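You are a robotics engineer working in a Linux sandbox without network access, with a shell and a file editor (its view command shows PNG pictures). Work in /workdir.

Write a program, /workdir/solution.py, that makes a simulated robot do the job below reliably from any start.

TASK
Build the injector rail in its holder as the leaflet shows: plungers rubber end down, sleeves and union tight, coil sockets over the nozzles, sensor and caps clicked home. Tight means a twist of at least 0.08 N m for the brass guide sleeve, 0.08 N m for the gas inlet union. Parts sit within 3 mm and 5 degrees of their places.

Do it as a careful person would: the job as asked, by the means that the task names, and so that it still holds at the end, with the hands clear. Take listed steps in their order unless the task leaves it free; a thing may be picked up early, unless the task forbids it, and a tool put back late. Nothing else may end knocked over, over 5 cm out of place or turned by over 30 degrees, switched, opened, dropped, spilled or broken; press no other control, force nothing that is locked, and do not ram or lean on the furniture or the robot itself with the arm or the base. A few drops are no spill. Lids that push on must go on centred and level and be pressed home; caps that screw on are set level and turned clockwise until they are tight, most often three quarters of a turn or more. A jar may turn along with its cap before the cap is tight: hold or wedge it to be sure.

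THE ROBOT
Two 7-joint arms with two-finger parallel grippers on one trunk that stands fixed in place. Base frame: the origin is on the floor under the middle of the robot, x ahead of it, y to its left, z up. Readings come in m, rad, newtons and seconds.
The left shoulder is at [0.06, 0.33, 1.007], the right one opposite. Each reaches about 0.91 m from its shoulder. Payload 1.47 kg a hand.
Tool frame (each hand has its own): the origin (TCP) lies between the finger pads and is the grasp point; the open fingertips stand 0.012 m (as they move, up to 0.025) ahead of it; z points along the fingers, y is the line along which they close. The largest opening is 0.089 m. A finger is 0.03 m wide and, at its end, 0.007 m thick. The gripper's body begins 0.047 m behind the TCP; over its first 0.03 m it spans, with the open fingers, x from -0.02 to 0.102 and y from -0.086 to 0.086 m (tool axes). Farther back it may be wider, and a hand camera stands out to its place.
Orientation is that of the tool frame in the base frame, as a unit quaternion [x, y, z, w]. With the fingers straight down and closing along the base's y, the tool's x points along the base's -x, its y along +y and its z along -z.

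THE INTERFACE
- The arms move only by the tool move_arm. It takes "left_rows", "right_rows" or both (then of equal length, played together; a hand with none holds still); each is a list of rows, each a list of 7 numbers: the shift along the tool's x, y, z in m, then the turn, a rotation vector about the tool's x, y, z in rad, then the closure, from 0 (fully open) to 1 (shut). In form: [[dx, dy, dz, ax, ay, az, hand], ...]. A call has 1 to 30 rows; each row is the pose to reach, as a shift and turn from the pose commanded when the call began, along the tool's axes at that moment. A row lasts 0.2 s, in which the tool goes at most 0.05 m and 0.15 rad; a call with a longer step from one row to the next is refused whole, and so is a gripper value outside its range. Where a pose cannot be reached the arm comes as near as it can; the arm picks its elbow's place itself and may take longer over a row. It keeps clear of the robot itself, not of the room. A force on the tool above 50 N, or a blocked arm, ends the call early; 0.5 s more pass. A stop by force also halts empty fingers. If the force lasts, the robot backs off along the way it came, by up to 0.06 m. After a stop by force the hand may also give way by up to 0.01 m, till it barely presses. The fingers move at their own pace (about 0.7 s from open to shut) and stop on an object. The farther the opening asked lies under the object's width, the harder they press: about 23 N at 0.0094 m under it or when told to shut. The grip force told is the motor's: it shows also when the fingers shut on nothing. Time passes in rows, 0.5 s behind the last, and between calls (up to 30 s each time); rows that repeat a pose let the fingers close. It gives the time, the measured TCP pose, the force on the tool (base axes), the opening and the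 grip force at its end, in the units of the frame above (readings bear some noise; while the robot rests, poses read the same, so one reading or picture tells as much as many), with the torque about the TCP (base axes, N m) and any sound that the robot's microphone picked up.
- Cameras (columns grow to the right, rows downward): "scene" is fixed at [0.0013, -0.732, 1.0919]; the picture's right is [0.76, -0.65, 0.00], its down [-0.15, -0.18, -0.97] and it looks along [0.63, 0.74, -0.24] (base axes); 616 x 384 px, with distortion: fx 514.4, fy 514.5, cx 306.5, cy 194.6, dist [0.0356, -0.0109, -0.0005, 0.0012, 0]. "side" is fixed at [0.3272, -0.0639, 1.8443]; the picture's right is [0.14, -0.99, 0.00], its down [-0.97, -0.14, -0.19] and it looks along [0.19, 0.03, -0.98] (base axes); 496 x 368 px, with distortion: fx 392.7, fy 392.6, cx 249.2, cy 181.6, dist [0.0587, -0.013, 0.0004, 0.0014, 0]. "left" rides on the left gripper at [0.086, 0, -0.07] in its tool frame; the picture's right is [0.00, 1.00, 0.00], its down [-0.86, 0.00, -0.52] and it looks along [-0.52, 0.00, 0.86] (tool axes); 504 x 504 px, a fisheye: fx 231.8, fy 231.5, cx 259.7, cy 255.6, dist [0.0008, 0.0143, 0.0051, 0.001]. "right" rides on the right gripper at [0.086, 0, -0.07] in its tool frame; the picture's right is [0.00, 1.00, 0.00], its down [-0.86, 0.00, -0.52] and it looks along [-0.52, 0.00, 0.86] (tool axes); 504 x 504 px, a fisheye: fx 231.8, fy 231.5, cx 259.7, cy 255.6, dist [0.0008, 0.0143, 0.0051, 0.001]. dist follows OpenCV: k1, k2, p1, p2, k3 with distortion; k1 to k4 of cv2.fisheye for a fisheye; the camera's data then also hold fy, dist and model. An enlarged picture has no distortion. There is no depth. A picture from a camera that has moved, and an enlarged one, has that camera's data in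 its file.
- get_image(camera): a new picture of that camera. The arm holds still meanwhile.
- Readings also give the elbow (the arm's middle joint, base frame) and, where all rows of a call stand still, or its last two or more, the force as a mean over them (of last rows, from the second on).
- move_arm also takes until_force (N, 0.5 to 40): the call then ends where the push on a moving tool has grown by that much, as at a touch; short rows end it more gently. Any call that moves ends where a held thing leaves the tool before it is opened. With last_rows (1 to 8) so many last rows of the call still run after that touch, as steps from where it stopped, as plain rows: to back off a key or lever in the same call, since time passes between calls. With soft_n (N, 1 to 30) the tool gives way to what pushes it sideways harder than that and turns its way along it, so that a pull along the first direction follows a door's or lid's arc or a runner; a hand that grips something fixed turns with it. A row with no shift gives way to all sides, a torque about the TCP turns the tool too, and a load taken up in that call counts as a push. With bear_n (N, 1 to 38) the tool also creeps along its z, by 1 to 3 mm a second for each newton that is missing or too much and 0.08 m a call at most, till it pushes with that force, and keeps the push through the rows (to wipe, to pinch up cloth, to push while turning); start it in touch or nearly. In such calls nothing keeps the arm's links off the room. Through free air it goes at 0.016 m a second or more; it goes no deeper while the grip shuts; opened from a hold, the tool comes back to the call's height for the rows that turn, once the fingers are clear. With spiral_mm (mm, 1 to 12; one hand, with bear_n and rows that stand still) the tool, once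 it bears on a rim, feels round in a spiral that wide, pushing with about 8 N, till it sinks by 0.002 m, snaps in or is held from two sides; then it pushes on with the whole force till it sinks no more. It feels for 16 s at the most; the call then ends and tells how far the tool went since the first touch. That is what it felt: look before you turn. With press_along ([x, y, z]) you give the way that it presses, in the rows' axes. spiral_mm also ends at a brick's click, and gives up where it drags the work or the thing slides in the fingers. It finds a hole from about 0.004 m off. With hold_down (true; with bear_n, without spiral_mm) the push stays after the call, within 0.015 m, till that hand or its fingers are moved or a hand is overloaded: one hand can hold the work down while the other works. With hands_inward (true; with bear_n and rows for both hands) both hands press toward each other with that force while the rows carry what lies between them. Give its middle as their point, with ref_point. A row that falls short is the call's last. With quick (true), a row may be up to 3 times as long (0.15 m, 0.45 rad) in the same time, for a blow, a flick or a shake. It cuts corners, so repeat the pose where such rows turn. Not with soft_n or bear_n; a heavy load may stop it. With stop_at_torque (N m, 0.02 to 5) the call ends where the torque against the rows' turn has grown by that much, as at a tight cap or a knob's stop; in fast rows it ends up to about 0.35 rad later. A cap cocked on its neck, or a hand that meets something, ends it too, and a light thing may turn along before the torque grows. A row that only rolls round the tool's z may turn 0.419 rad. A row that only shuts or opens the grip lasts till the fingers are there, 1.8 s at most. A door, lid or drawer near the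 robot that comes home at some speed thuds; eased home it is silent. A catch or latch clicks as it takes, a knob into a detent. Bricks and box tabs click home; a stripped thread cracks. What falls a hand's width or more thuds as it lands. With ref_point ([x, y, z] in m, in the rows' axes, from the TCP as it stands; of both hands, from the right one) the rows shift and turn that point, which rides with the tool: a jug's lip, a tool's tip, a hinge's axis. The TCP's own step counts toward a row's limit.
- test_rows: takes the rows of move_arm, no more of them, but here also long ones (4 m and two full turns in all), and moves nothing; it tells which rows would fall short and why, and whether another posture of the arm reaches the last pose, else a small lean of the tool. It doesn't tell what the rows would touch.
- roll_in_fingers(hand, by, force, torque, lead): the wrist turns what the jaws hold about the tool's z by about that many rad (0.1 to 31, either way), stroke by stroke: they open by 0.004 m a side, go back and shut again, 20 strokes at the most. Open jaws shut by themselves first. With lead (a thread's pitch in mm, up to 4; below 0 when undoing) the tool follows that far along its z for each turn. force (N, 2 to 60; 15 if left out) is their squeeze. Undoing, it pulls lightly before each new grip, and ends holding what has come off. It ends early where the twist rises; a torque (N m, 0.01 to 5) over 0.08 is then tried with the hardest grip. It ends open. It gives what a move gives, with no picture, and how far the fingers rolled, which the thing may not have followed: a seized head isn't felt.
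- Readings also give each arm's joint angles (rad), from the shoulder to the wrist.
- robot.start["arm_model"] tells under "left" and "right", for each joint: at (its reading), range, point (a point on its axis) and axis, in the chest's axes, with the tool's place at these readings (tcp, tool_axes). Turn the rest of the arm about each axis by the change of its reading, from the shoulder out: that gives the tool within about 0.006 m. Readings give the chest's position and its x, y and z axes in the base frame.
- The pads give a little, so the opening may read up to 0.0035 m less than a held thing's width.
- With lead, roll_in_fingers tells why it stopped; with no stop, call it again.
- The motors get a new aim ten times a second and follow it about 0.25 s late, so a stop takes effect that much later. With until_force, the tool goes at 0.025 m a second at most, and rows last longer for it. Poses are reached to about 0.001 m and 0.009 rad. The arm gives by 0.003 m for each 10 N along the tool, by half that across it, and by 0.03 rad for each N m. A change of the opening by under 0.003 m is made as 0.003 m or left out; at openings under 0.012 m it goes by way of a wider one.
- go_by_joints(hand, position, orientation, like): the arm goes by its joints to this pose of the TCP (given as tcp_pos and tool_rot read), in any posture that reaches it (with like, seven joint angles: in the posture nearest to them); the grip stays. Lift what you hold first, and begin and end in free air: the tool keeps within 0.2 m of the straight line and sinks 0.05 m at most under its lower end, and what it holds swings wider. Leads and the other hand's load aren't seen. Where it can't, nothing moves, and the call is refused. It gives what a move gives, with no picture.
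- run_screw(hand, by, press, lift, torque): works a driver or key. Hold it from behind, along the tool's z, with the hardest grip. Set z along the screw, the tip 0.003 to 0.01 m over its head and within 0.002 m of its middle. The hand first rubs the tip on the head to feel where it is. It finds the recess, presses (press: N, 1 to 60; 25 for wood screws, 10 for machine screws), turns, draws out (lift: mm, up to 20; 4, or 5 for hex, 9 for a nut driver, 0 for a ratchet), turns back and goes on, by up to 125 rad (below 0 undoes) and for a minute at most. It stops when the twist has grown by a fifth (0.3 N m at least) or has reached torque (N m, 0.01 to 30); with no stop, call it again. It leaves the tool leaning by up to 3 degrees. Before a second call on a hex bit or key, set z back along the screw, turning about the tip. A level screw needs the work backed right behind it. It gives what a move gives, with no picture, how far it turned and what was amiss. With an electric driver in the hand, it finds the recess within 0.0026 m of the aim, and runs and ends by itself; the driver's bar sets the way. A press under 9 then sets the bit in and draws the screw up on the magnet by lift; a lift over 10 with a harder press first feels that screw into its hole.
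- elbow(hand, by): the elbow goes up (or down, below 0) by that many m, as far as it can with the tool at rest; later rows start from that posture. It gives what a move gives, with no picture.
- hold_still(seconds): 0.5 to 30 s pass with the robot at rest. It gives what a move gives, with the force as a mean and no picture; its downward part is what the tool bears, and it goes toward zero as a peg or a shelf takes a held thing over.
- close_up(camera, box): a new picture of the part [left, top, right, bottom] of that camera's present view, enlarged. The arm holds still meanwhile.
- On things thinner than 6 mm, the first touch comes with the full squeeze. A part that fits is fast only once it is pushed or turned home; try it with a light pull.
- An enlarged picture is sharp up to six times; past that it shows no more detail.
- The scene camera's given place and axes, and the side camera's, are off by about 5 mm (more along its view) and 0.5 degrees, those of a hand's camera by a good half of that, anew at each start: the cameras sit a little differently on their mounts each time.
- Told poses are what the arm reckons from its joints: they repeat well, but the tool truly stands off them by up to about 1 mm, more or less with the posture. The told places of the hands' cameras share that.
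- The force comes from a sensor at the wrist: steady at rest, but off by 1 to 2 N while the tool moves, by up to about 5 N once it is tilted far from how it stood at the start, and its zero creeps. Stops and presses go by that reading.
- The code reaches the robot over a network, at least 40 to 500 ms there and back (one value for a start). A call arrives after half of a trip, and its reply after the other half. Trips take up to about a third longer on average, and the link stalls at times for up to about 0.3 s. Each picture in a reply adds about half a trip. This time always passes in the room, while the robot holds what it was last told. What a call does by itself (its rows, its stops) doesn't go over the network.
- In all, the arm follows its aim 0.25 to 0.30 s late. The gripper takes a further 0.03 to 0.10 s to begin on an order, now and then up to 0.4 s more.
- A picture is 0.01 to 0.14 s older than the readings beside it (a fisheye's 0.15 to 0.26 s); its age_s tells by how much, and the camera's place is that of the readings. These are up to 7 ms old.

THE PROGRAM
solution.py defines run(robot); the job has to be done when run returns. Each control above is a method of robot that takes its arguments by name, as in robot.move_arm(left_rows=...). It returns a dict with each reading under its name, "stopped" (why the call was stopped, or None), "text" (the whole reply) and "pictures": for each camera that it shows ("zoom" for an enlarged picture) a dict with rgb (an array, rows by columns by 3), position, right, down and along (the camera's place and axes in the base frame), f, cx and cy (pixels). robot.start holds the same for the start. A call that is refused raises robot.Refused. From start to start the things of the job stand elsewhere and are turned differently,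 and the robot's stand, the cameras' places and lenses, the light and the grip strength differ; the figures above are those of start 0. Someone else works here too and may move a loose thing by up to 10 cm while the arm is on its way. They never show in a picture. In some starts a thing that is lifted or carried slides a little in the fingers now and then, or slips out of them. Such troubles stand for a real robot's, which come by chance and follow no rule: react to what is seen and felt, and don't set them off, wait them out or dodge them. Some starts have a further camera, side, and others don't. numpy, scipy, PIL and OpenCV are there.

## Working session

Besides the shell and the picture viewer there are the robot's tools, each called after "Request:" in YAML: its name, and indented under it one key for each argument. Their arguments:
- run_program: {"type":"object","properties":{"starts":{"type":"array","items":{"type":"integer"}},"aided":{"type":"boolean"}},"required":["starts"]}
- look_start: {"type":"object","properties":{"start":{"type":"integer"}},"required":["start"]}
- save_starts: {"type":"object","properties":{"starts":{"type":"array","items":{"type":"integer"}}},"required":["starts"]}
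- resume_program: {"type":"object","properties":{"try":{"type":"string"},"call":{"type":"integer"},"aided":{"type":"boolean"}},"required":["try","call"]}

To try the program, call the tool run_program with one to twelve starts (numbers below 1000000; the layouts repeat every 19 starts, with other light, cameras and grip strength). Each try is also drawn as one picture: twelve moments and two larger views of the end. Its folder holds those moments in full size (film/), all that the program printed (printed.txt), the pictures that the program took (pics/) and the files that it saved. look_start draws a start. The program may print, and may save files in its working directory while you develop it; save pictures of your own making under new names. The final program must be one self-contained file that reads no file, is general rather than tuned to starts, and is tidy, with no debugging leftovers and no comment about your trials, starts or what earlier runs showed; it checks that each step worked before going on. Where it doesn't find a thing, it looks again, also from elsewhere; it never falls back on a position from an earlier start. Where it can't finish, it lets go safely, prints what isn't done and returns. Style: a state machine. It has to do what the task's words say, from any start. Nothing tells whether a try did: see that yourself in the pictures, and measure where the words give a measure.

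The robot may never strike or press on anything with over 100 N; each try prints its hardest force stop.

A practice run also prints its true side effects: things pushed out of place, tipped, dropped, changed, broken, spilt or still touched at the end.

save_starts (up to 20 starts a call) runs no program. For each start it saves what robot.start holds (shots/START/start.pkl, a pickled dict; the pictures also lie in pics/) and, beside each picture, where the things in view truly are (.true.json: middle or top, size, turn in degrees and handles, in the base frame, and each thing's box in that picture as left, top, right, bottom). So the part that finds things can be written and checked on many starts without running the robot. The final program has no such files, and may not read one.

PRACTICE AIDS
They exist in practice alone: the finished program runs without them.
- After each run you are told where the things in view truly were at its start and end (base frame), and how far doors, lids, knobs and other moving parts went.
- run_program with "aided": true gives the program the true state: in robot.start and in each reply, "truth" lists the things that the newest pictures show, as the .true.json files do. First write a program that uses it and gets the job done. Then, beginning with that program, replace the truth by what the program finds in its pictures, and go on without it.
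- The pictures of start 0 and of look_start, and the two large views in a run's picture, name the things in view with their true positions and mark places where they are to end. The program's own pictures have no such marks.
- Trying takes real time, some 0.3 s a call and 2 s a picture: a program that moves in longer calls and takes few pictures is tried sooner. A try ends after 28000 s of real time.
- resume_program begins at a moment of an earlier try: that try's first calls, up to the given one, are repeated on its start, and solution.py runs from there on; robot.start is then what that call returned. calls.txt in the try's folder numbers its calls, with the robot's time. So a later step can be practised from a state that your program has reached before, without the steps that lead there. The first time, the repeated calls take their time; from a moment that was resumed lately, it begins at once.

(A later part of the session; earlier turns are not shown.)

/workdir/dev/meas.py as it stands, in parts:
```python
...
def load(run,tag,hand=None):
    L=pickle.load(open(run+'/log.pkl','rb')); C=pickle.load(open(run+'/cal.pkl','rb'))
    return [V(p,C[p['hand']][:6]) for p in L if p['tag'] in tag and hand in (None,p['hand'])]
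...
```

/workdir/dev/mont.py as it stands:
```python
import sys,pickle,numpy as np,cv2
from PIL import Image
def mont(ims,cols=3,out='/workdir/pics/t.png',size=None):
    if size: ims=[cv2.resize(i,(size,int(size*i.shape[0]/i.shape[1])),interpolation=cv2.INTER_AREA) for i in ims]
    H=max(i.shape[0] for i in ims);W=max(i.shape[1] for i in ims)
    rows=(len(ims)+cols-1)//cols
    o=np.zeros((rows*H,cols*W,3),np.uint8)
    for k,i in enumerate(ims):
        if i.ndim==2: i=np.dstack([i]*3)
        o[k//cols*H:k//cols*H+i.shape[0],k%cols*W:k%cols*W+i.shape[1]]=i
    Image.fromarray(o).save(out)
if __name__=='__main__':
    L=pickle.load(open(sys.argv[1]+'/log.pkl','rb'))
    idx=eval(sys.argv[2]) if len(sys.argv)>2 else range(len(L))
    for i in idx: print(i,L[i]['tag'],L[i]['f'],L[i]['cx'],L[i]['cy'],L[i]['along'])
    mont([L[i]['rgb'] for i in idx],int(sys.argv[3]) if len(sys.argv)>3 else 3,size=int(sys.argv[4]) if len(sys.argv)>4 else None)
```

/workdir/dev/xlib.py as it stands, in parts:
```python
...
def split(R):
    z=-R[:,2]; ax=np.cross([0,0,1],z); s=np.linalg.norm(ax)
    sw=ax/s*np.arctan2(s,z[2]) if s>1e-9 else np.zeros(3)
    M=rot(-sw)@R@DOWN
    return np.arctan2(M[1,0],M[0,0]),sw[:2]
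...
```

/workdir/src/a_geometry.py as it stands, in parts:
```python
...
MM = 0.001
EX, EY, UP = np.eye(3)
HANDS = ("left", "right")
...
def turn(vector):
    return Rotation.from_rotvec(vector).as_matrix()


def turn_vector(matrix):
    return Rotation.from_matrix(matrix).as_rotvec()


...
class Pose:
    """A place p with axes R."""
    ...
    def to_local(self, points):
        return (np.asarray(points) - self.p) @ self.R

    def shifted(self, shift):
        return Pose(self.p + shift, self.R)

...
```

```bash
cd /workdir && cat dev/m1.py dev/m2.py dev/m4.py; ls runs runs/010_start0 shots/0; cat shots/0/pics/000_side.true.json 2>/dev/null | head -c 2500; python3 dev/mont.py runs/010_start0 "range(0,26,2)" 4 380 | tail -1
```

```text
exec(open('/workdir/dev/meas.py').read())
run='runs/008_start0'; ims=[]
def go(tag,make,x,pf,df,show=(1,2),hand=None,rg=(40,30,20,12,8)):
    vs=load(run,tag,hand); mk=lambda x:(make(x),rest(x))
    x=fit(vs,mk,x,pf,rg); x=fit(vs,mk,x,pf+df,(12,8,6,4,3,3,3))
    ims.extend(draw([vs[i] for i in show],*mk(x),scale=1)); return x
go(['coil'],lambda x:Shape([box(-x['a'],x['a'],-x['b'],x['c'],x['h']-1.5,x['h']),box(-x['a'],x['a'],x['c']-1.5,x['c'],0,x['h']-1.5),box(-x['w'],x['w'],-x['d'],x['e'],1.5,x['h']-1.5),box(-x['s'],x['s'],-x['t'],-x['d'],x['u'],x['v'])],[(x['r'],0,x['h'],1)]),
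   dict(X=533,Y=230,Z=741.5,yaw=92,a=12.5,b=13,c=15,h=30.5,w=14,d=14.5,e=13.5,s=8,t=27,u=16,v=26,r=8.5),['X','Y','yaw'],'Z a b c w d s t u v r'.split())
go(['plunger'],lambda x:Shape(lathe((x['r'],1.5),(x['r'],36-x['c']),(x['q'],36))),dict(X=583,Y=321,Z=741.5,yaw=0,r=6,c=1,q=5),['X','Y'],'Z r c q'.split())
go(['cap'],lambda x:Shape(lathe((x['r'],0),(x['r'],12-x['c']),(x['q'],12))),dict(X=456,Y=183,Z=741.5,yaw=0,r=9.8,c=1.2,q=8.5),['X','Y'],'Z r c q'.split())
go(['sleeve'],lambda x:Shape(lathe((x['r0'],0),(x['r0'],x['z1']))+[hexagon(x['af'],x['z1'],x['z2'])]+lathe((x['r1'],x['z2']),(x['r1'],x['z3']-1),(x['r1']-1,x['z3']),(x['r2'],x['z3']),(x['r2'],x['L']-1),(x['r2']-1,x['L'])),[(x['b'],0,0,-1)]),
   dict(X=506,Y=-232.4,Z=752.6,yaw=3,tilt=96,spin=30,r0=8.7,z1=6,af=22,z2=14,r1=8,z3=45,r2=5,L=52,b=6.5),['X','Y','yaw','Z'],'tilt spin r0 z1 af z2 r1 z3 r2 L b'.split(),show=(2,3))
mont(ims,4)
exec(open('/workdir/dev/m1.py').read().split("go(['coil']")[0])
go(['sleeve'],lambda x:Shape(lathe((x['r0']-0.8,0),(x['r0'],0.8),(x['r0'],x['z1']))+[hexagon(x['af'],x['z1'],x['z2'])]+lathe((x['r1'],x['z2']),(x['r1'],x['z3']-1),(x['r1']-1,x['z3']),(x['r2'],x['z3']),(x['r2'],x['L']-1),(x['r2']-1,x['L'])),[(x['b'],0,0,-1)]),
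   dict(X=558,Y=-230.4,Z=752.6,yaw=183,tilt=96,spin=30,r0=8.7,z1=6,af=22,z2=14,r1=8,z3=45,r2=5,L=52,b=6.5),['X','Y','yaw','Z'],'tilt spin r0 z1 af z2 r1 z3 r2 L b'.split(),show=(2,3))
v=load(run,['union'])[2]; a=hit(v,(15*1.26,250*1.26),751);b=hit(v,(255*1.26,205*1.26),747); print(a,b,np.linalg.norm(a-b))
go(['union'],lambda x:Shape(lathe((x['r0']-0.8,0),(x['r0'],0.8),(x['r0'],x['z1']))+[hexagon(x['af'],x['z1'],x['z2'])]+lathe((x['r1'],x['z2']),(x['r1'],x['z3']),(x['r2'],x['z3']),(x['r3'],x['z4']),(x['r2'],x['z4']),(x['r3'],x['z5']),(x['r2'],x['z5']),(x['r3'],x['L']))),
   dict(X=a[0],Y=a[1],Z=752,yaw=np.degrees(heading(b-a)),tilt=98,spin=30,r0=7.7,z1=6,af=20,z2=15,r1=5.5,z3=20,r2=6.5,r3=5.5,z4=26,z5=32,L=39),['X','Y','yaw','Z'],'tilt spin r0 z1 af z2 r1 z3 r2 r3 z4 z5 L'.split(),show=(1,2))
v=load(run,['sensor'])[3]; a=hit(v,(252*1.26,315*1.26),752);b=hit(v,(73*1.26,257*1.26),750); print(a,b,np.linalg.norm(a-b))
go(['sensor'],lambda x:Shape(lathe((x['r0']-0.8,0),(x['r0'],0.8),(x['r0'],x['z1']),(x['r1'],x['z1']),(x['r1'],x['z2']-x['c']),(x['r1']-x['c'],x['z2']),(x['r2'],x['z2']),(x['r2'],x['L']))),
   dict(X=a[0],Y=a[1],Z=750.5,yaw=np.degrees(heading(b-a)),tilt=90,r0=5.5,z1=10,r1=9,z2=23,c=1,r2=6.5,L=34),['X','Y','yaw','Z'],'tilt r0 z1 r1 z2 c r2 L'.split(),show=(2,3))
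mont(ims,3)
exec(open('/workdir/dev/m1.py').read().split("go(['coil']")[0])
go(['union'],lambda x:Shape(lathe((x['r0']-0.8,0),(x['r0'],0.8),(x['r0'],x['z1']))+[hexagon(x['af'],x['z1'],x['z2'])]+lathe((x['r1'],x['z2']),(x['r1'],x['z3']),(x['r2'],x['z3']),(x['r3'],x['z4']),(x['r2'],x['z4']),(x['r3'],x['z5']),(x['r2'],x['z5']),(x['r3'],x['L']))),
   dict(X=730.6,Y=-171.5,Z=751,yaw=-1,tilt=97,spin=30,r0=8,z1=6,af=19,z2=16,r1=6,z3=22.6,r2=7,r3=6,z4=29,z5=36,L=42),['X','Y','yaw','Z'],'tilt spin r0 z1 af z2 r1 z3 r2 r3 z4 z5 L'.split(),show=(0,),rg=(8,6))
go(['rail'],lambda x:Shape([box(-x['l'],x['l'],-x['w'],x['w'],0,30)],[(x['a'],-x['p'],30,1),(x['c'],x['p'],30,1)]+[(x['b'],k*x['q'],30,1) for k in(-1.5,-.5,.5,1.5)],spacing=2*MM),
   dict(X=554.4,Y=-141.6,Z=740,yaw=10,l=120,w=17,a=6.5,b=9.5,c=8.5,p=105,q=42),['X','Y','yaw'],'Z l w a b c p q'.split(),show=(2,),rg=(8,5))
def wallx(x0,x1,yi,yo,z0,z1,c,ch):
    s=np.sign(yo-yi); pr=[(yi,z0),(yo,z0),(yo,z1),(yi+s*c,z1),(yi,z1-ch)]
    return Solid([(x0,y,z) for y,z in pr],[(x1,y,z) for y,z in pr])
def wally(y0,y1,xi,xo,z0,z1,c,ch):
    s=np.sign(xo-xi); pr=[(xi,z0),(xo,z0),(xo,z1),(xi+s*c,z1),(xi,z1-ch)]
    return Solid([(y,y0,z) for y,z in pr],[(y,y1,z) for y,z in pr])
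def holder(x):
    S=[box(-x['l'],x['l'],-x['wf'],x['w'],0,x['t']),wallx(-121,121,x['yi'],x['yo'],x['t'],x['h'],x['c'],x['ch'])]
    for s in(-1,1):
        S+=[wally(-x['yo'],x['yo'],s*121,s*x['xo'],x['t'],x['h'],x['c'],x['ch']),wallx(s*x['xs'],s*121,-x['yi'],-x['yo'],x['t'],x['h'],x['c'],x['ch'])]
        S+=lathe((x['rb'],x['t']),(x['rb'],x['t']+x['hb']),x=s*x['xb'])
    return Shape(S,spacing=2*MM)
x0=dict(X=684,Y=47.5,Z=741.5,yaw=-90,l=150,w=31,wf=31,t=8,yi=18,yo=26,h=22,c=2,ch=2,xo=130,xs=92,rb=7.5,hb=1.5,xb=140)
go(['hl'],holder,x0,['X','Y','yaw'],'l w wf yi yo h c ch xo xs rb hb xb t'.split(),show=(1,2),rg=(15,10,8))
go(['hr'],holder,dict(x0,Z=739.7,Y=47.5),['X','Y','yaw'],'l w wf yi yo h c ch xo xs rb hb xb t'.split(),show=(1,),rg=(15,10,8))
go(['block'],lambda x:Shape([box(-x['l'],x['l'],-x['w'],x['w'],0,x['h'])],[(x['a'],k*36,x['h'],1) for k in range(-2,3)],spacing=2*MM),
   dict(X=752.5,Y=324,Z=741.7,yaw=-93,l=90,w=25,a=6.5,h=22),['X','Y','yaw'],'l w a h'.split(),show=(0,),rg=(10,8,5))
mont(ims,3)
runs:
002_start0
003_start0
004_start13
005_start1
005_start12
005_start13
005_start16
005_start4
005_start6
006_start0
007_start0
008_start0
009_start14
010_start0
010_start1
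010_start10
010_start11
010_start2
010_start3
010_start4
010_start5
010_start6
010_start7
010_start8
010_start9
011_start12
011_start13
011_start15
011_start16
011_start17
011_start18

runs/010_start0:
calls.txt
film
film.png
log.pkl
pics
printed.txt
solution.py

shots/0:
pics
start.pkl
{"time_s": 0.0, "things": [{"name": "injector rail", "centre": [0.556, -0.151, 0.755], "size": [0.24, 0.053, 0.03], "yaw": 10.0, "tilt": 0, "foot_top_z": [0.74, 0.77], "box": [280, 138, 303, 218]}, {"name": "injector plunger", "centre": [0.583, 0.321, 0.758], "size": [0.012, 0.012, 0.036], "yaw": 164.0, "tilt": 0, "foot_top_z": [0.74, 0.776], "box": [125, 144, 133, 150]}, {"name": "injector coil", "centre": [0.654, 0.348, 0.755], "size": [0.028, 0.042, 0.031], "yaw": 4.0, "tilt": 0, "foot_top_z": [0.74, 0.77], "box": [115, 117, 132, 130]}, {"name": "injector plunger", "centre": [0.753, 0.324, 0.768], "size": [0.012, 0.012, 0.036], "yaw": -93.0, "tilt": 0, "foot_top_z": [0.75, 0.786], "box": [135, 86, 142, 94]}, {"name": "injector coil", "centre": [0.539, 0.23, 0.755], "size": [0.028, 0.042, 0.031], "yaw": 92.0, "tilt": 0, "foot_top_z": [0.74, 0.77], "box": [151, 159, 165, 176]}, {"name": "injector plunger", "centre": [0.751, 0.288, 0.768], "size": [0.012, 0.012, 0.036], "yaw": -93.0, "tilt": 0, "foot_top_z": [0.75, 0.786], "box": [148, 89, 154, 96]}, {"name": "injector coil", "centre": [0.744, -0.369, 0.755], "size": [0.028, 0.042, 0.031], "yaw": -18.0, "tilt": 0, "foot_top_z": [0.74, 0.77], "box": [365, 119, 385, 134]}, {"name": "injector plunger", "centre": [0.653, 0.231, 0.758], "size": [0.012, 0.012, 0.036], "yaw": 112.0, "tilt": 0, "foot_top_z": [0.74, 0.776], "box": [161, 125, 168, 133]}, {"name": "injector coil", "centre": [0.49, -0.288, 0.755], "size": [0.028, 0.042, 0.031], "yaw":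 179.0, "tilt": 0, "foot_top_z": [0.74, 0.77], "box": [331, 205, 348, 217]}, {"name": "brass guide sleeve", "centre": [0.742, -0.242, 0.75], "size": [0.022, 0.025, 0.052], "yaw": 157.0, "tilt": 96, "foot_top_z": [0.736, 0.763], "box": [325, 114, 338, 131]}, {"name": "coil retaining cap", "centre": [0.456, 0.183, 0.746], "size": [0.02, 0.02, 0.012], "yaw": -43.0, "tilt": 0, "foot_top_z": [0.74, 0.752], "box": [166, 195, 173, 203]}, {"name": "brass guide sleeve", "centre": [0.532, -0.231, 0.75], "size": [0.022, 0.025, 0.052], "yaw": -177.0, "tilt": 96, "foot_top_z": [0.736, 0.763], "box": [315, 184, 324, 202]}, {"name": "coil retaining cap", "centre": [0.611, 0.035, 0.746], "size": [0.02, 0.02, 0.012], "yaw": -103.0, "tilt": 0, "foot_top_z": [0.74, 0.752], "box": [227, 150, 233, 158]}, {"name": "brass guide sleeve", "centre": [0.646, -0.354, 0.75], "size": [0.022, 0.025, 0.052], "yaw": 20.0, "tilt": 96, "foot_top_z": [0.736, 0.763], "box": [362, 151, 373, 170]}, {"name": "c24 cal 338.0 252.4 400.8 [-0.45992263 -0.47380147 -0.75098824]
```

View /workdir/pics/t.png

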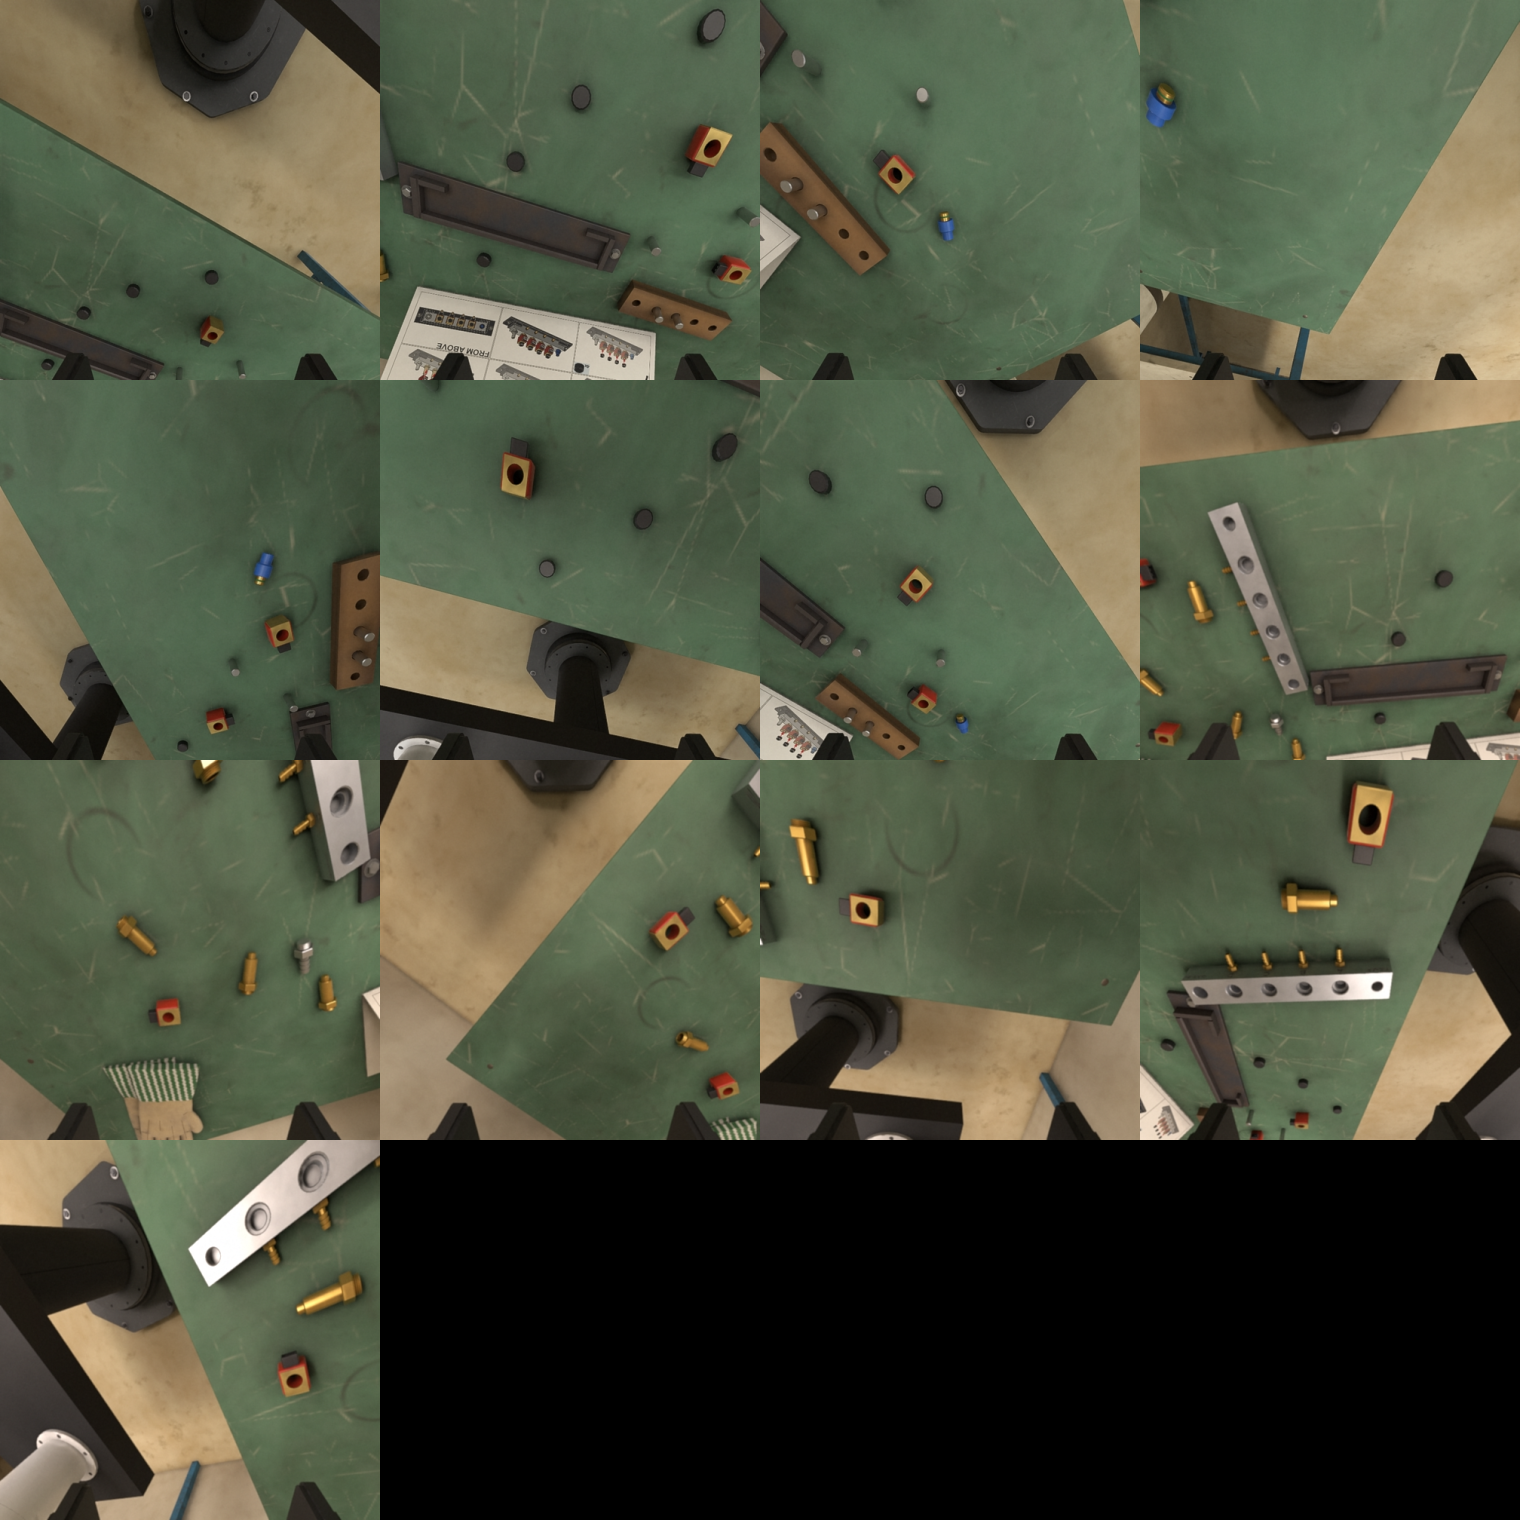

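```bash
cd /workdir && cat > dev/cal1.py <<'EOF'
exec(open('/workdir/src/a_geometry.py').read())
import pickle,sys,time,glob
np.set_printoptions(precision=2,suppress=True,linewidth=160)
class E:
    def __init__(s): s.correction=Pose(); s.bench=0.74
class W:
    def __init__(s,p,eye):
        s.rgb=p['rgb']; s.eye=eye; s.f=p['f']; s.centre=np.array([p['cx'],p['cy']]); s.size=np.array([504,504])
        s.told=Pose(p['position'],Rotation.from_matrix(np.array([p['right'],p['down'],p['along']]).T).as_matrix())
    @property
    def pose(s): return (s.told@s.eye.correction).shifted(-UP*s.eye.bench)
    def rays(s,px): return np.concatenate([(px-s.centre)/s.f,np.ones_like(px[...,:1])],-1)
    def project(s,P):
        l=s.pose.to_local(P); return l[...,:2]/np.maximum(l[...,2:],1e-4)*s.f+s.centre
    def meet(s,px,h=0.0):
        ps=s.pose; r=s.rays(px)@ps.R.T; return ps.p+r*(h-ps.p[2])/np.minimum(r[...,2:],-1e-3)
    def from_above(s,image,corner,pitch,size):
        ps=s.pose; K=np.array([[s.f,0,s.centre[0]],[0,s.f,s.centre[1]],[0,0,1]])
        return cv2.warpPerspective(image,K@ps.R.T@np.array([EX*pitch,EY*pitch,corner-ps.p]).T,size,flags=cv2.WARP_INVERSE_MAP|cv2.INTER_LINEAR)
def marks(views,pitch,search):
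    half=16; grains=[];masks=[]
    for v in views:
        im=v.rgb.astype(np.float32)+3; g=((im[...,1]>1.08*im[...,0])&(im[...,1]>1.08*im[...,2])).astype(np.uint8)
        m=cv2.erode(cv2.morphologyEx(g,cv2.MORPH_CLOSE,np.ones((5,5))),np.ones((31,31)),borderValue=0)
        l=np.log(im[...,0]); grains.append(cv2.GaussianBlur(l,(0,0),0.8)-cv2.GaussianBlur(l,(0,0),4)); masks.append(m)
    out=[]
    for i,v in enumerate(views):
        px=cv2.goodFeaturesToTrack(grains[i],45,0.02,22,mask=masks[i],blockSize=11)
        if px is None: continue
        P=v.meet(px[:,0].astype(float)); P=P[np.linalg.norm(P-v.pose.p,axis=1)<0.48]
        for p in P:
            pat=v.from_above(grains[i],p-half*pitch*(EX+EY),pitch,(2*half+1,)*2)
            for j,o in enumerate(views):
                u=o.project(p)
                if j==i or (u<0).any() or (u>=o.size).any() or not masks[j][int(u[1]),int(u[0])] or np.linalg.norm(p-o.pose.p)>0.48: continue
                r=cv2.matchTemplate(o.from_above(grains[j],p-(half+search)*pitch*(EX+EY),pitch,(2*(half+search)+1,)*2),pat,cv2.TM_CCOEFF_NORMED)
                _,mx,_,(a,b)=cv2.minMaxLoc(r)
                if mx<0.72 or not(0<a<2*search and 0<b<2*search): continue
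                N=r[b-1:b+2,a-1:a+2]; g=np.array([N[1,2]-N[1,0],N[2,1]-N[0,1]])/2; xy=(N[2,2]+N[0,0]-N[0,2]-N[2,0])/4
                H=np.array([[N[1,2]+N[1,0]-2*N[1,1],xy],[xy,N[2,1]+N[0,1]-2*N[1,1]]])
                if np.linalg.eigvalsh(H)[1]>-0.008: continue
                sh=(np.array([a,b])-search-np.linalg.solve(H,g))*pitch
                out.append([i,j,*v.rays(v.project(p)),*o.rays(o.project(p+[*sh,0]))])
    return np.array(out)
def solve(views,M,free):
    eye=views[0].eye; n=len(views); I=M[:,0].astype(int);J=M[:,1].astype(int)
    TP=np.array([v.told.p for v in views]);TR=np.array([v.told.R for v in views])
    def f(x):
        d=x[:6]+(x[7:].reshape(n,6) if free else np.zeros((n,6)))
        c=TP+np.einsum('nij,nj->ni',TR,d[:,:3]); R=TR@turn(d[:,3:])
        def hit(I,q):
            r=np.einsum('nij,nj->ni',R[I],q); return (c[I]+r*((x[6]-c[I,2])/r[:,2])[:,None])[:,:2]
        r=(hit(I,M[:,2:5])-hit(J,M[:,5:8])).ravel()/0.0003
        r=r/(1+r*r)**0.25
        return np.r_[r,x[7:]/np.tile([3e-4]*3+[1e-3]*3,n)] if free else r
    s=least_squares(f,np.r_[eye.correction.p,turn_vector(eye.correction.R),eye.bench,np.zeros(6*n*free)],x_scale=1e-3,ftol=1e-4)
    eye.correction=Pose(s.x[:3],turn(s.x[3:6])); eye.bench=s.x[6]
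    return s.x,np.median(np.abs(s.fun[:2*len(M)]))*0.3
if __name__=='__main__':
  for run in sys.argv[1:]:
    L=pickle.load(open(run+'/log.pkl','rb')); out={}
    for h in HANDS:
        e=E(); V=[W(p,e) for p in L if p['hand']==h and p['tag']=='cal']; t=time.time()
        M=marks(V,0.7*MM,20); solve(V,M,0); M=marks(V,0.7*MM,5); x,res=solve(V,M,1); out[h]=x[:7]
        print(run[5:],h[0],len(M),round(res,3),x[:7]*1000,round(time.time()-t,1))
    pickle.dump(out,open(run+'/cal.pkl','wb'))
EOF
python3 -c "
import pickle;print({k:(v*1000).round(2) for k,v in pickle.load(open('runs/009_start14/cal.pkl','rb')).items()})"
OMP_NUM_THREADS=1 python3 dev/cal1.py runs/009_start14 runs/010_start* runs/011_start*
```

```text
{'left': array([  1.58,  -3.8 ,   1.2 ,   3.68,  -2.5 ,  -3.37, 740.9 ]), 'right': array([-2.3100e+00, -7.9000e-01,  1.1000e-01,  4.2000e+00,  4.5400e+00,
       -3.5000e+00,  7.3993e+02])}
009_start14 l 1435 0.075 [  1.55  -3.86   1.35   3.76  -2.38  -3.4  740.69] 2.8
009_start14 r 1720 0.085 [ -2.23  -0.99   0.34   4.17   4.3   -3.45 739.6 ] 2.5
010_start0 l 1639 0.073 [ -1.16  -1.83   0.53  -4.46  -2.62  -1.45 741.25] 2.4
010_start0 r 1749 0.082 [ -1.43   2.21  -4.14  -3.33   2.36   4.24 740.61] 2.1
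010_start1 l 2073 0.06 [ -0.26  -1.68   1.81  -0.9   -0.82  -1.06 740.94] 2.3
010_start1 r 1008 0.102 [ -1.12  -0.41   4.99  -0.67   3.3   -4.06 740.14] 1.9
010_start10 l 1672 0.076 [  2.79  -0.16  -2.05  -5.19  -0.05   0.71 741.1 ] 1.8
010_start10 r 1896 0.087 [  0.49  -0.14  -0.83  -1.38   4.66  -2.69 740.69] 2.2
010_start11 l 500 0.13 [  2.03  -2.59   2.16  -1.     2.5    0.94 741.1 ] 1.5
010_start11 r 2113 0.07 [ -2.77   0.47   2.24   2.95  -2.51  -1.6  739.92] 2.1
010_start2 l 690 0.109 [  0.43   0.8    2.67  -2.63  -3.79   5.36 742.22] 1.5
010_start2 r 1497 0.087 [ -0.23  -1.5   -1.37  -2.27   0.86   4.23 740.46] 1.8
010_start3 l 692 0.128 [  1.97   1.53   0.7   -0.83   0.39  -0.9  742.16] 2.3
010_start3 r 1443 0.08 [  1.98   1.34   2.81   0.92  -2.5   -2.7  740.55] 2.9
010_start4 l 294 0.112 [  2.18  -3.64   0.79  -0.52   3.26   2.9  741.17] 2.3
010_start4 r 991 0.083 [ -2.4    0.91   0.63  -1.37  -5.89  -5.16 739.83] 2.7
010_start5 l 1875 0.082 [ -0.87  -2.39  -6.94  -2.54   2.18   3.24 739.23] 2.7
010_start5 r 1839 0.069 [ -1.51   1.43  -2.57  -0.79   4.57  -2.51 740.69] 2.0
010_start6 l 1584 0.058 [  2.52   0.25  -1.72  -1.88   2.07   5.96 740.93] 1.9
010_start6 r 1727 0.073 [ -1.56   0.12  -1.24  -4.1   -5.79   6.94 740.28] 1.9
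010_start7 l 1328 0.107 [  2.31   0.81  -5.65   2.03   1.19  -0.13 740.64] 3.0
010_start7 r 836 0.11 [ -0.29  -1.47   4.12  -8.47  -3.73  -5.13 738.39] 2.8
010_start8 l 2195 0.065 [  0.    -0.58  -3.33   1.41   0.6    4.8  740.37] 3.8
010_start8 r 1076 0.088 [ -1.7    3.58   2.64  -5.24   0.05   3.12 740.  ] 2.4
010_start9 l 1881 0.063 [ -3.53  -1.05   2.18  -0.08   0.31   4.07 741.29] 2.7
010_start9 r 1899 0.058 [ -2.29   1.57  -0.41   0.77  -0.88   1.3  739.95] 3.0
011_start12 l 685 0.123 [  0.14  -2.24  -3.79  -0.34   2.91   1.32 741.95] 2.3
011_start12 r 1550 0.05 [ -1.03   3.39  -1.56   0.15   0.76  -1.   740.74] 2.4
011_start13 l 1102 0.091 [ -1.66   0.07   0.41   3.83   2.32  -2.19 740.79] 1.6
011_start13 r 1082 0.103 [  0.47  -2.01   2.14  -2.43   0.81   1.82 740.56] 1.9
011_start15 l 1958 0.079 [ -0.26   1.77  -0.18  -3.1    5.14   1.12 741.02] 2.1
011_start15 r 1537 0.065 [  2.88   1.09  -0.44  -2.43  -0.95   1.86 739.9 ] 1.7
011_start16 l 1506 0.088 [ -2.61   2.07  -4.65  -1.56  -1.39   2.1  741.51] 3.1
011_start16 r 2130 0.068 [  0.48  -0.74  -3.64   4.63  -2.08   2.39 740.02] 3.3
011_start17 l 2199 0.052 [  1.75  -0.9   -2.85   3.59   2.36  -3.39 741.37] 2.8
011_start17 r 1125 0.105 [  0.63  -1.21   1.32  -5.07   3.88  -3.84 739.98] 2.8
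011_start18 l 1687 0.085 [  1.5   -0.92  -0.81   0.82   2.87   5.67 741.69] 2.0
011_start18 r 1645 0.049 [ -2.04   3.82  -1.11  -7.04   5.58  -1.92 740.26] 2.1
```

```bash
cd /workdir && mkdir -p data && for d in runs/009_start14 runs/010_start* runs/011_start*; do n=${d##*start}; ln -sfn ../$d data/s$n; done; cat > dev/col0.py <<'EOF'
exec(open('/workdir/dev/cal1.py').read().split("if __name__")[0])
import json
sys.path.insert(0,'dev'); from mont import mont
def load(n):
    L=pickle.load(open(f'data/s{n}/log.pkl','rb')); C=pickle.load(open(f'data/s{n}/cal.pkl','rb')); es={}
    for h in HANDS:
        e=es[h]=E(); e.correction=Pose(C[h][:3],turn(C[h][3:6])); e.bench=C[h][6]; e.hand=h
    return [W(p,es[p['hand']]) for p in L]
def truth(n):
    T={}
    for f in glob.glob(f'shots/{n}/pics/*.true.json'):
        for t in json.load(open(f))['things']: T[(t['name'],*t['centre'])]=t
    return list(T.values())
if __name__=='__main__':
  ims=[]
  for n in eval(sys.argv[1]):
    V=load(n); O=[]
    for v in V:
        o=v.from_above(v.rgb,np.array([0.22,-0.68,0.01]),1.6*MM,(500,850)).astype(np.float32)
        X,Y=np.meshgrid(0.22+np.arange(500)*.0016,-0.68+np.arange(850)*.0016); d=np.hypot(X-v.pose.p[0],Y-v.pose.p[1])
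        o[(o.sum(2)==0)|(d>0.33)]=np.nan; O.append(o)
    m=np.nan_to_num(np.nanmedian(O,0)).astype(np.uint8); ims.append(np.ascontiguousarray(m.transpose(1,0,2)[::-1,::-1]))
  mont(ims,2)
EOF
python3 dev/col0.py "[2,4,7,11,13,16]" 2>/dev/null
```

```text
(no output)
```

View /workdir/pics/t.png

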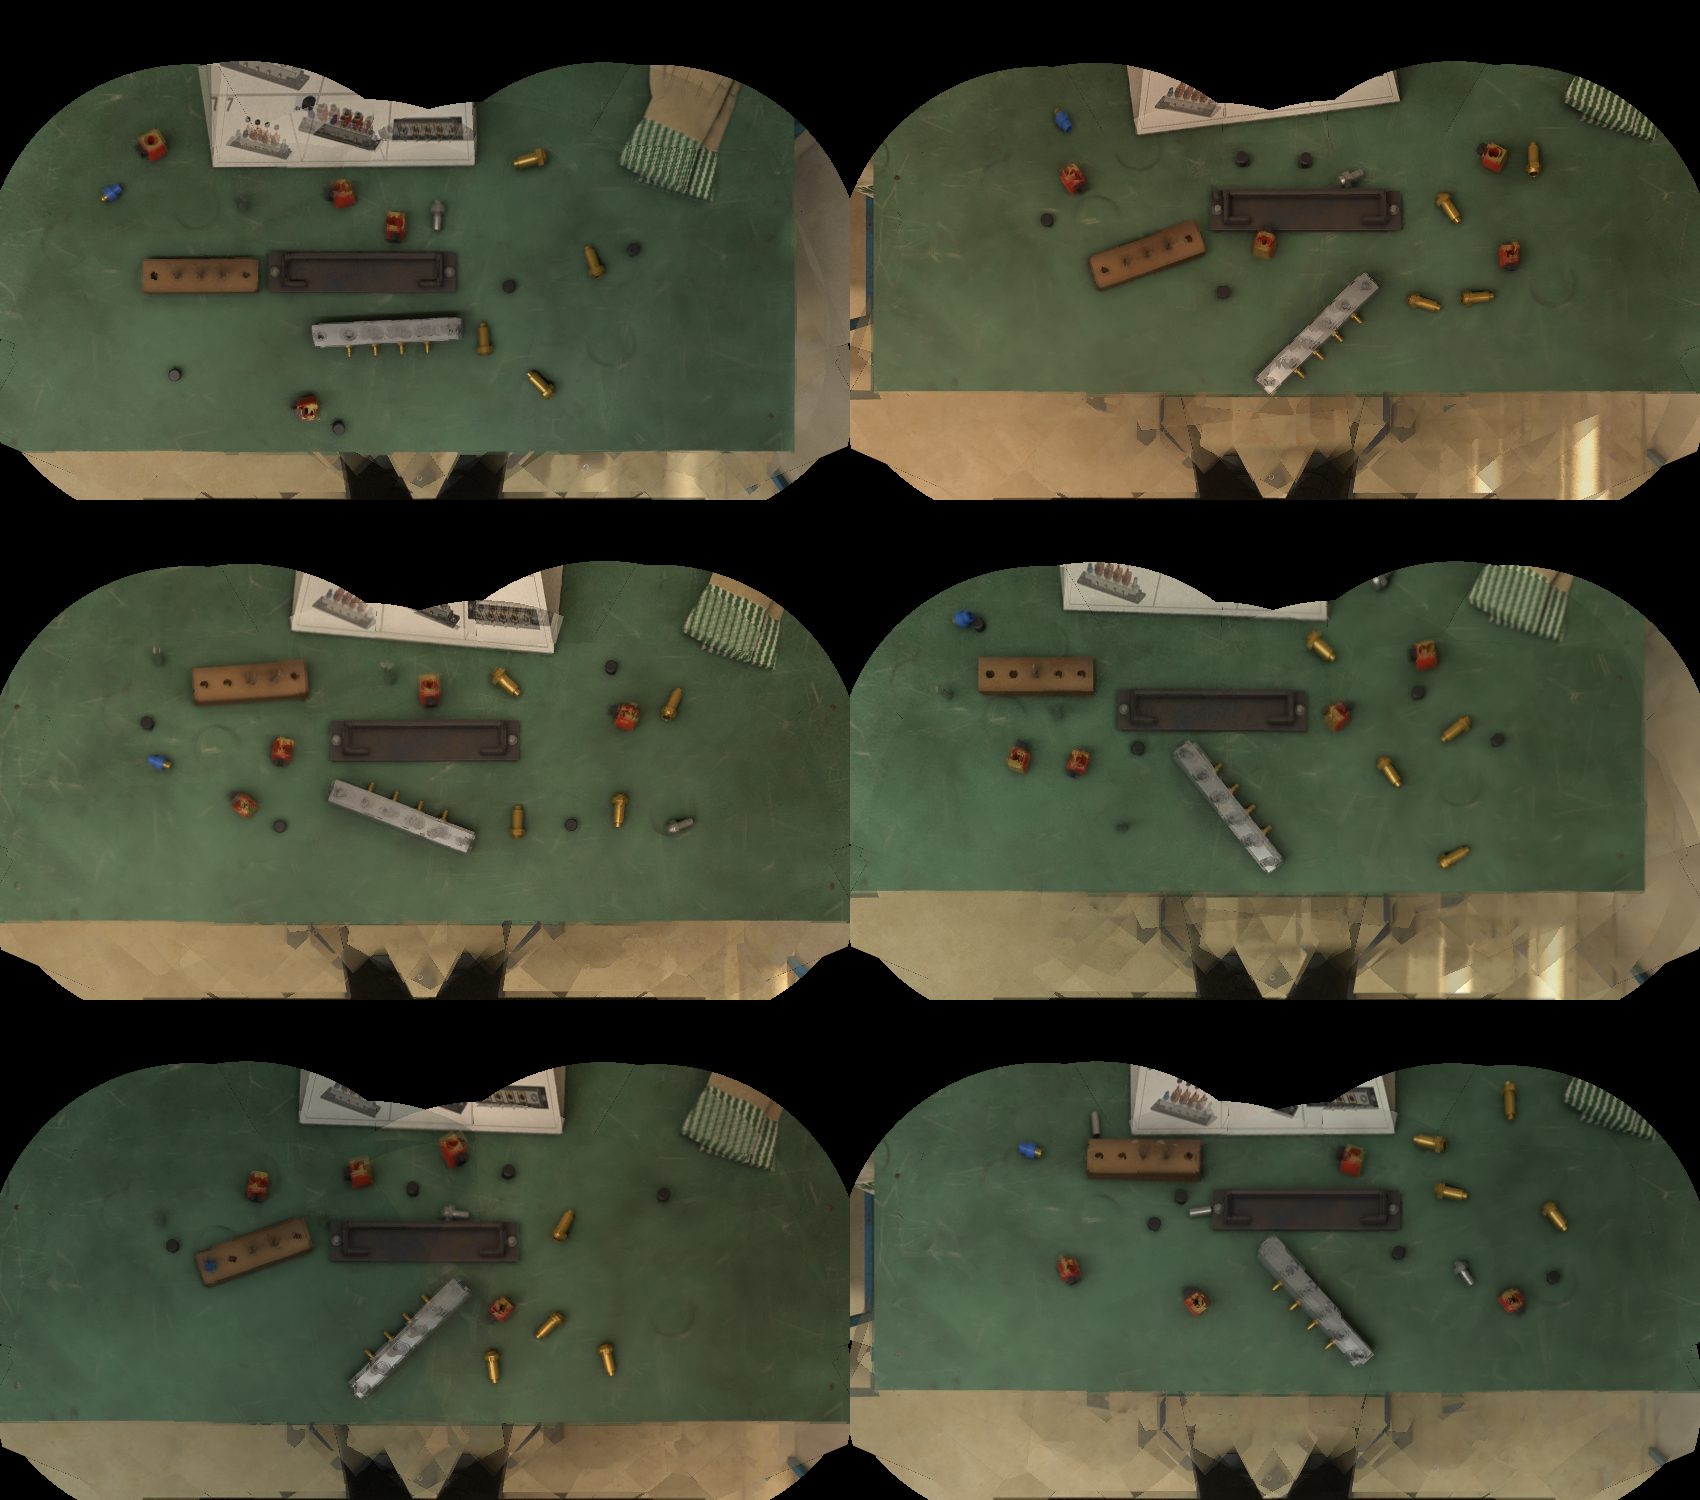

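```bash
cd /workdir && sed -i 's/(d>0.33)/(d>0.42)/; s/mont(ims,2)/mont([i[20:470,70:800] for i in ims],3,size=640)/' dev/col0.py && python3 dev/col0.py "[1,3,5,6,8,9,10,12,14,15,17,18]" 2>/dev/null
```

```text
(no output)
```

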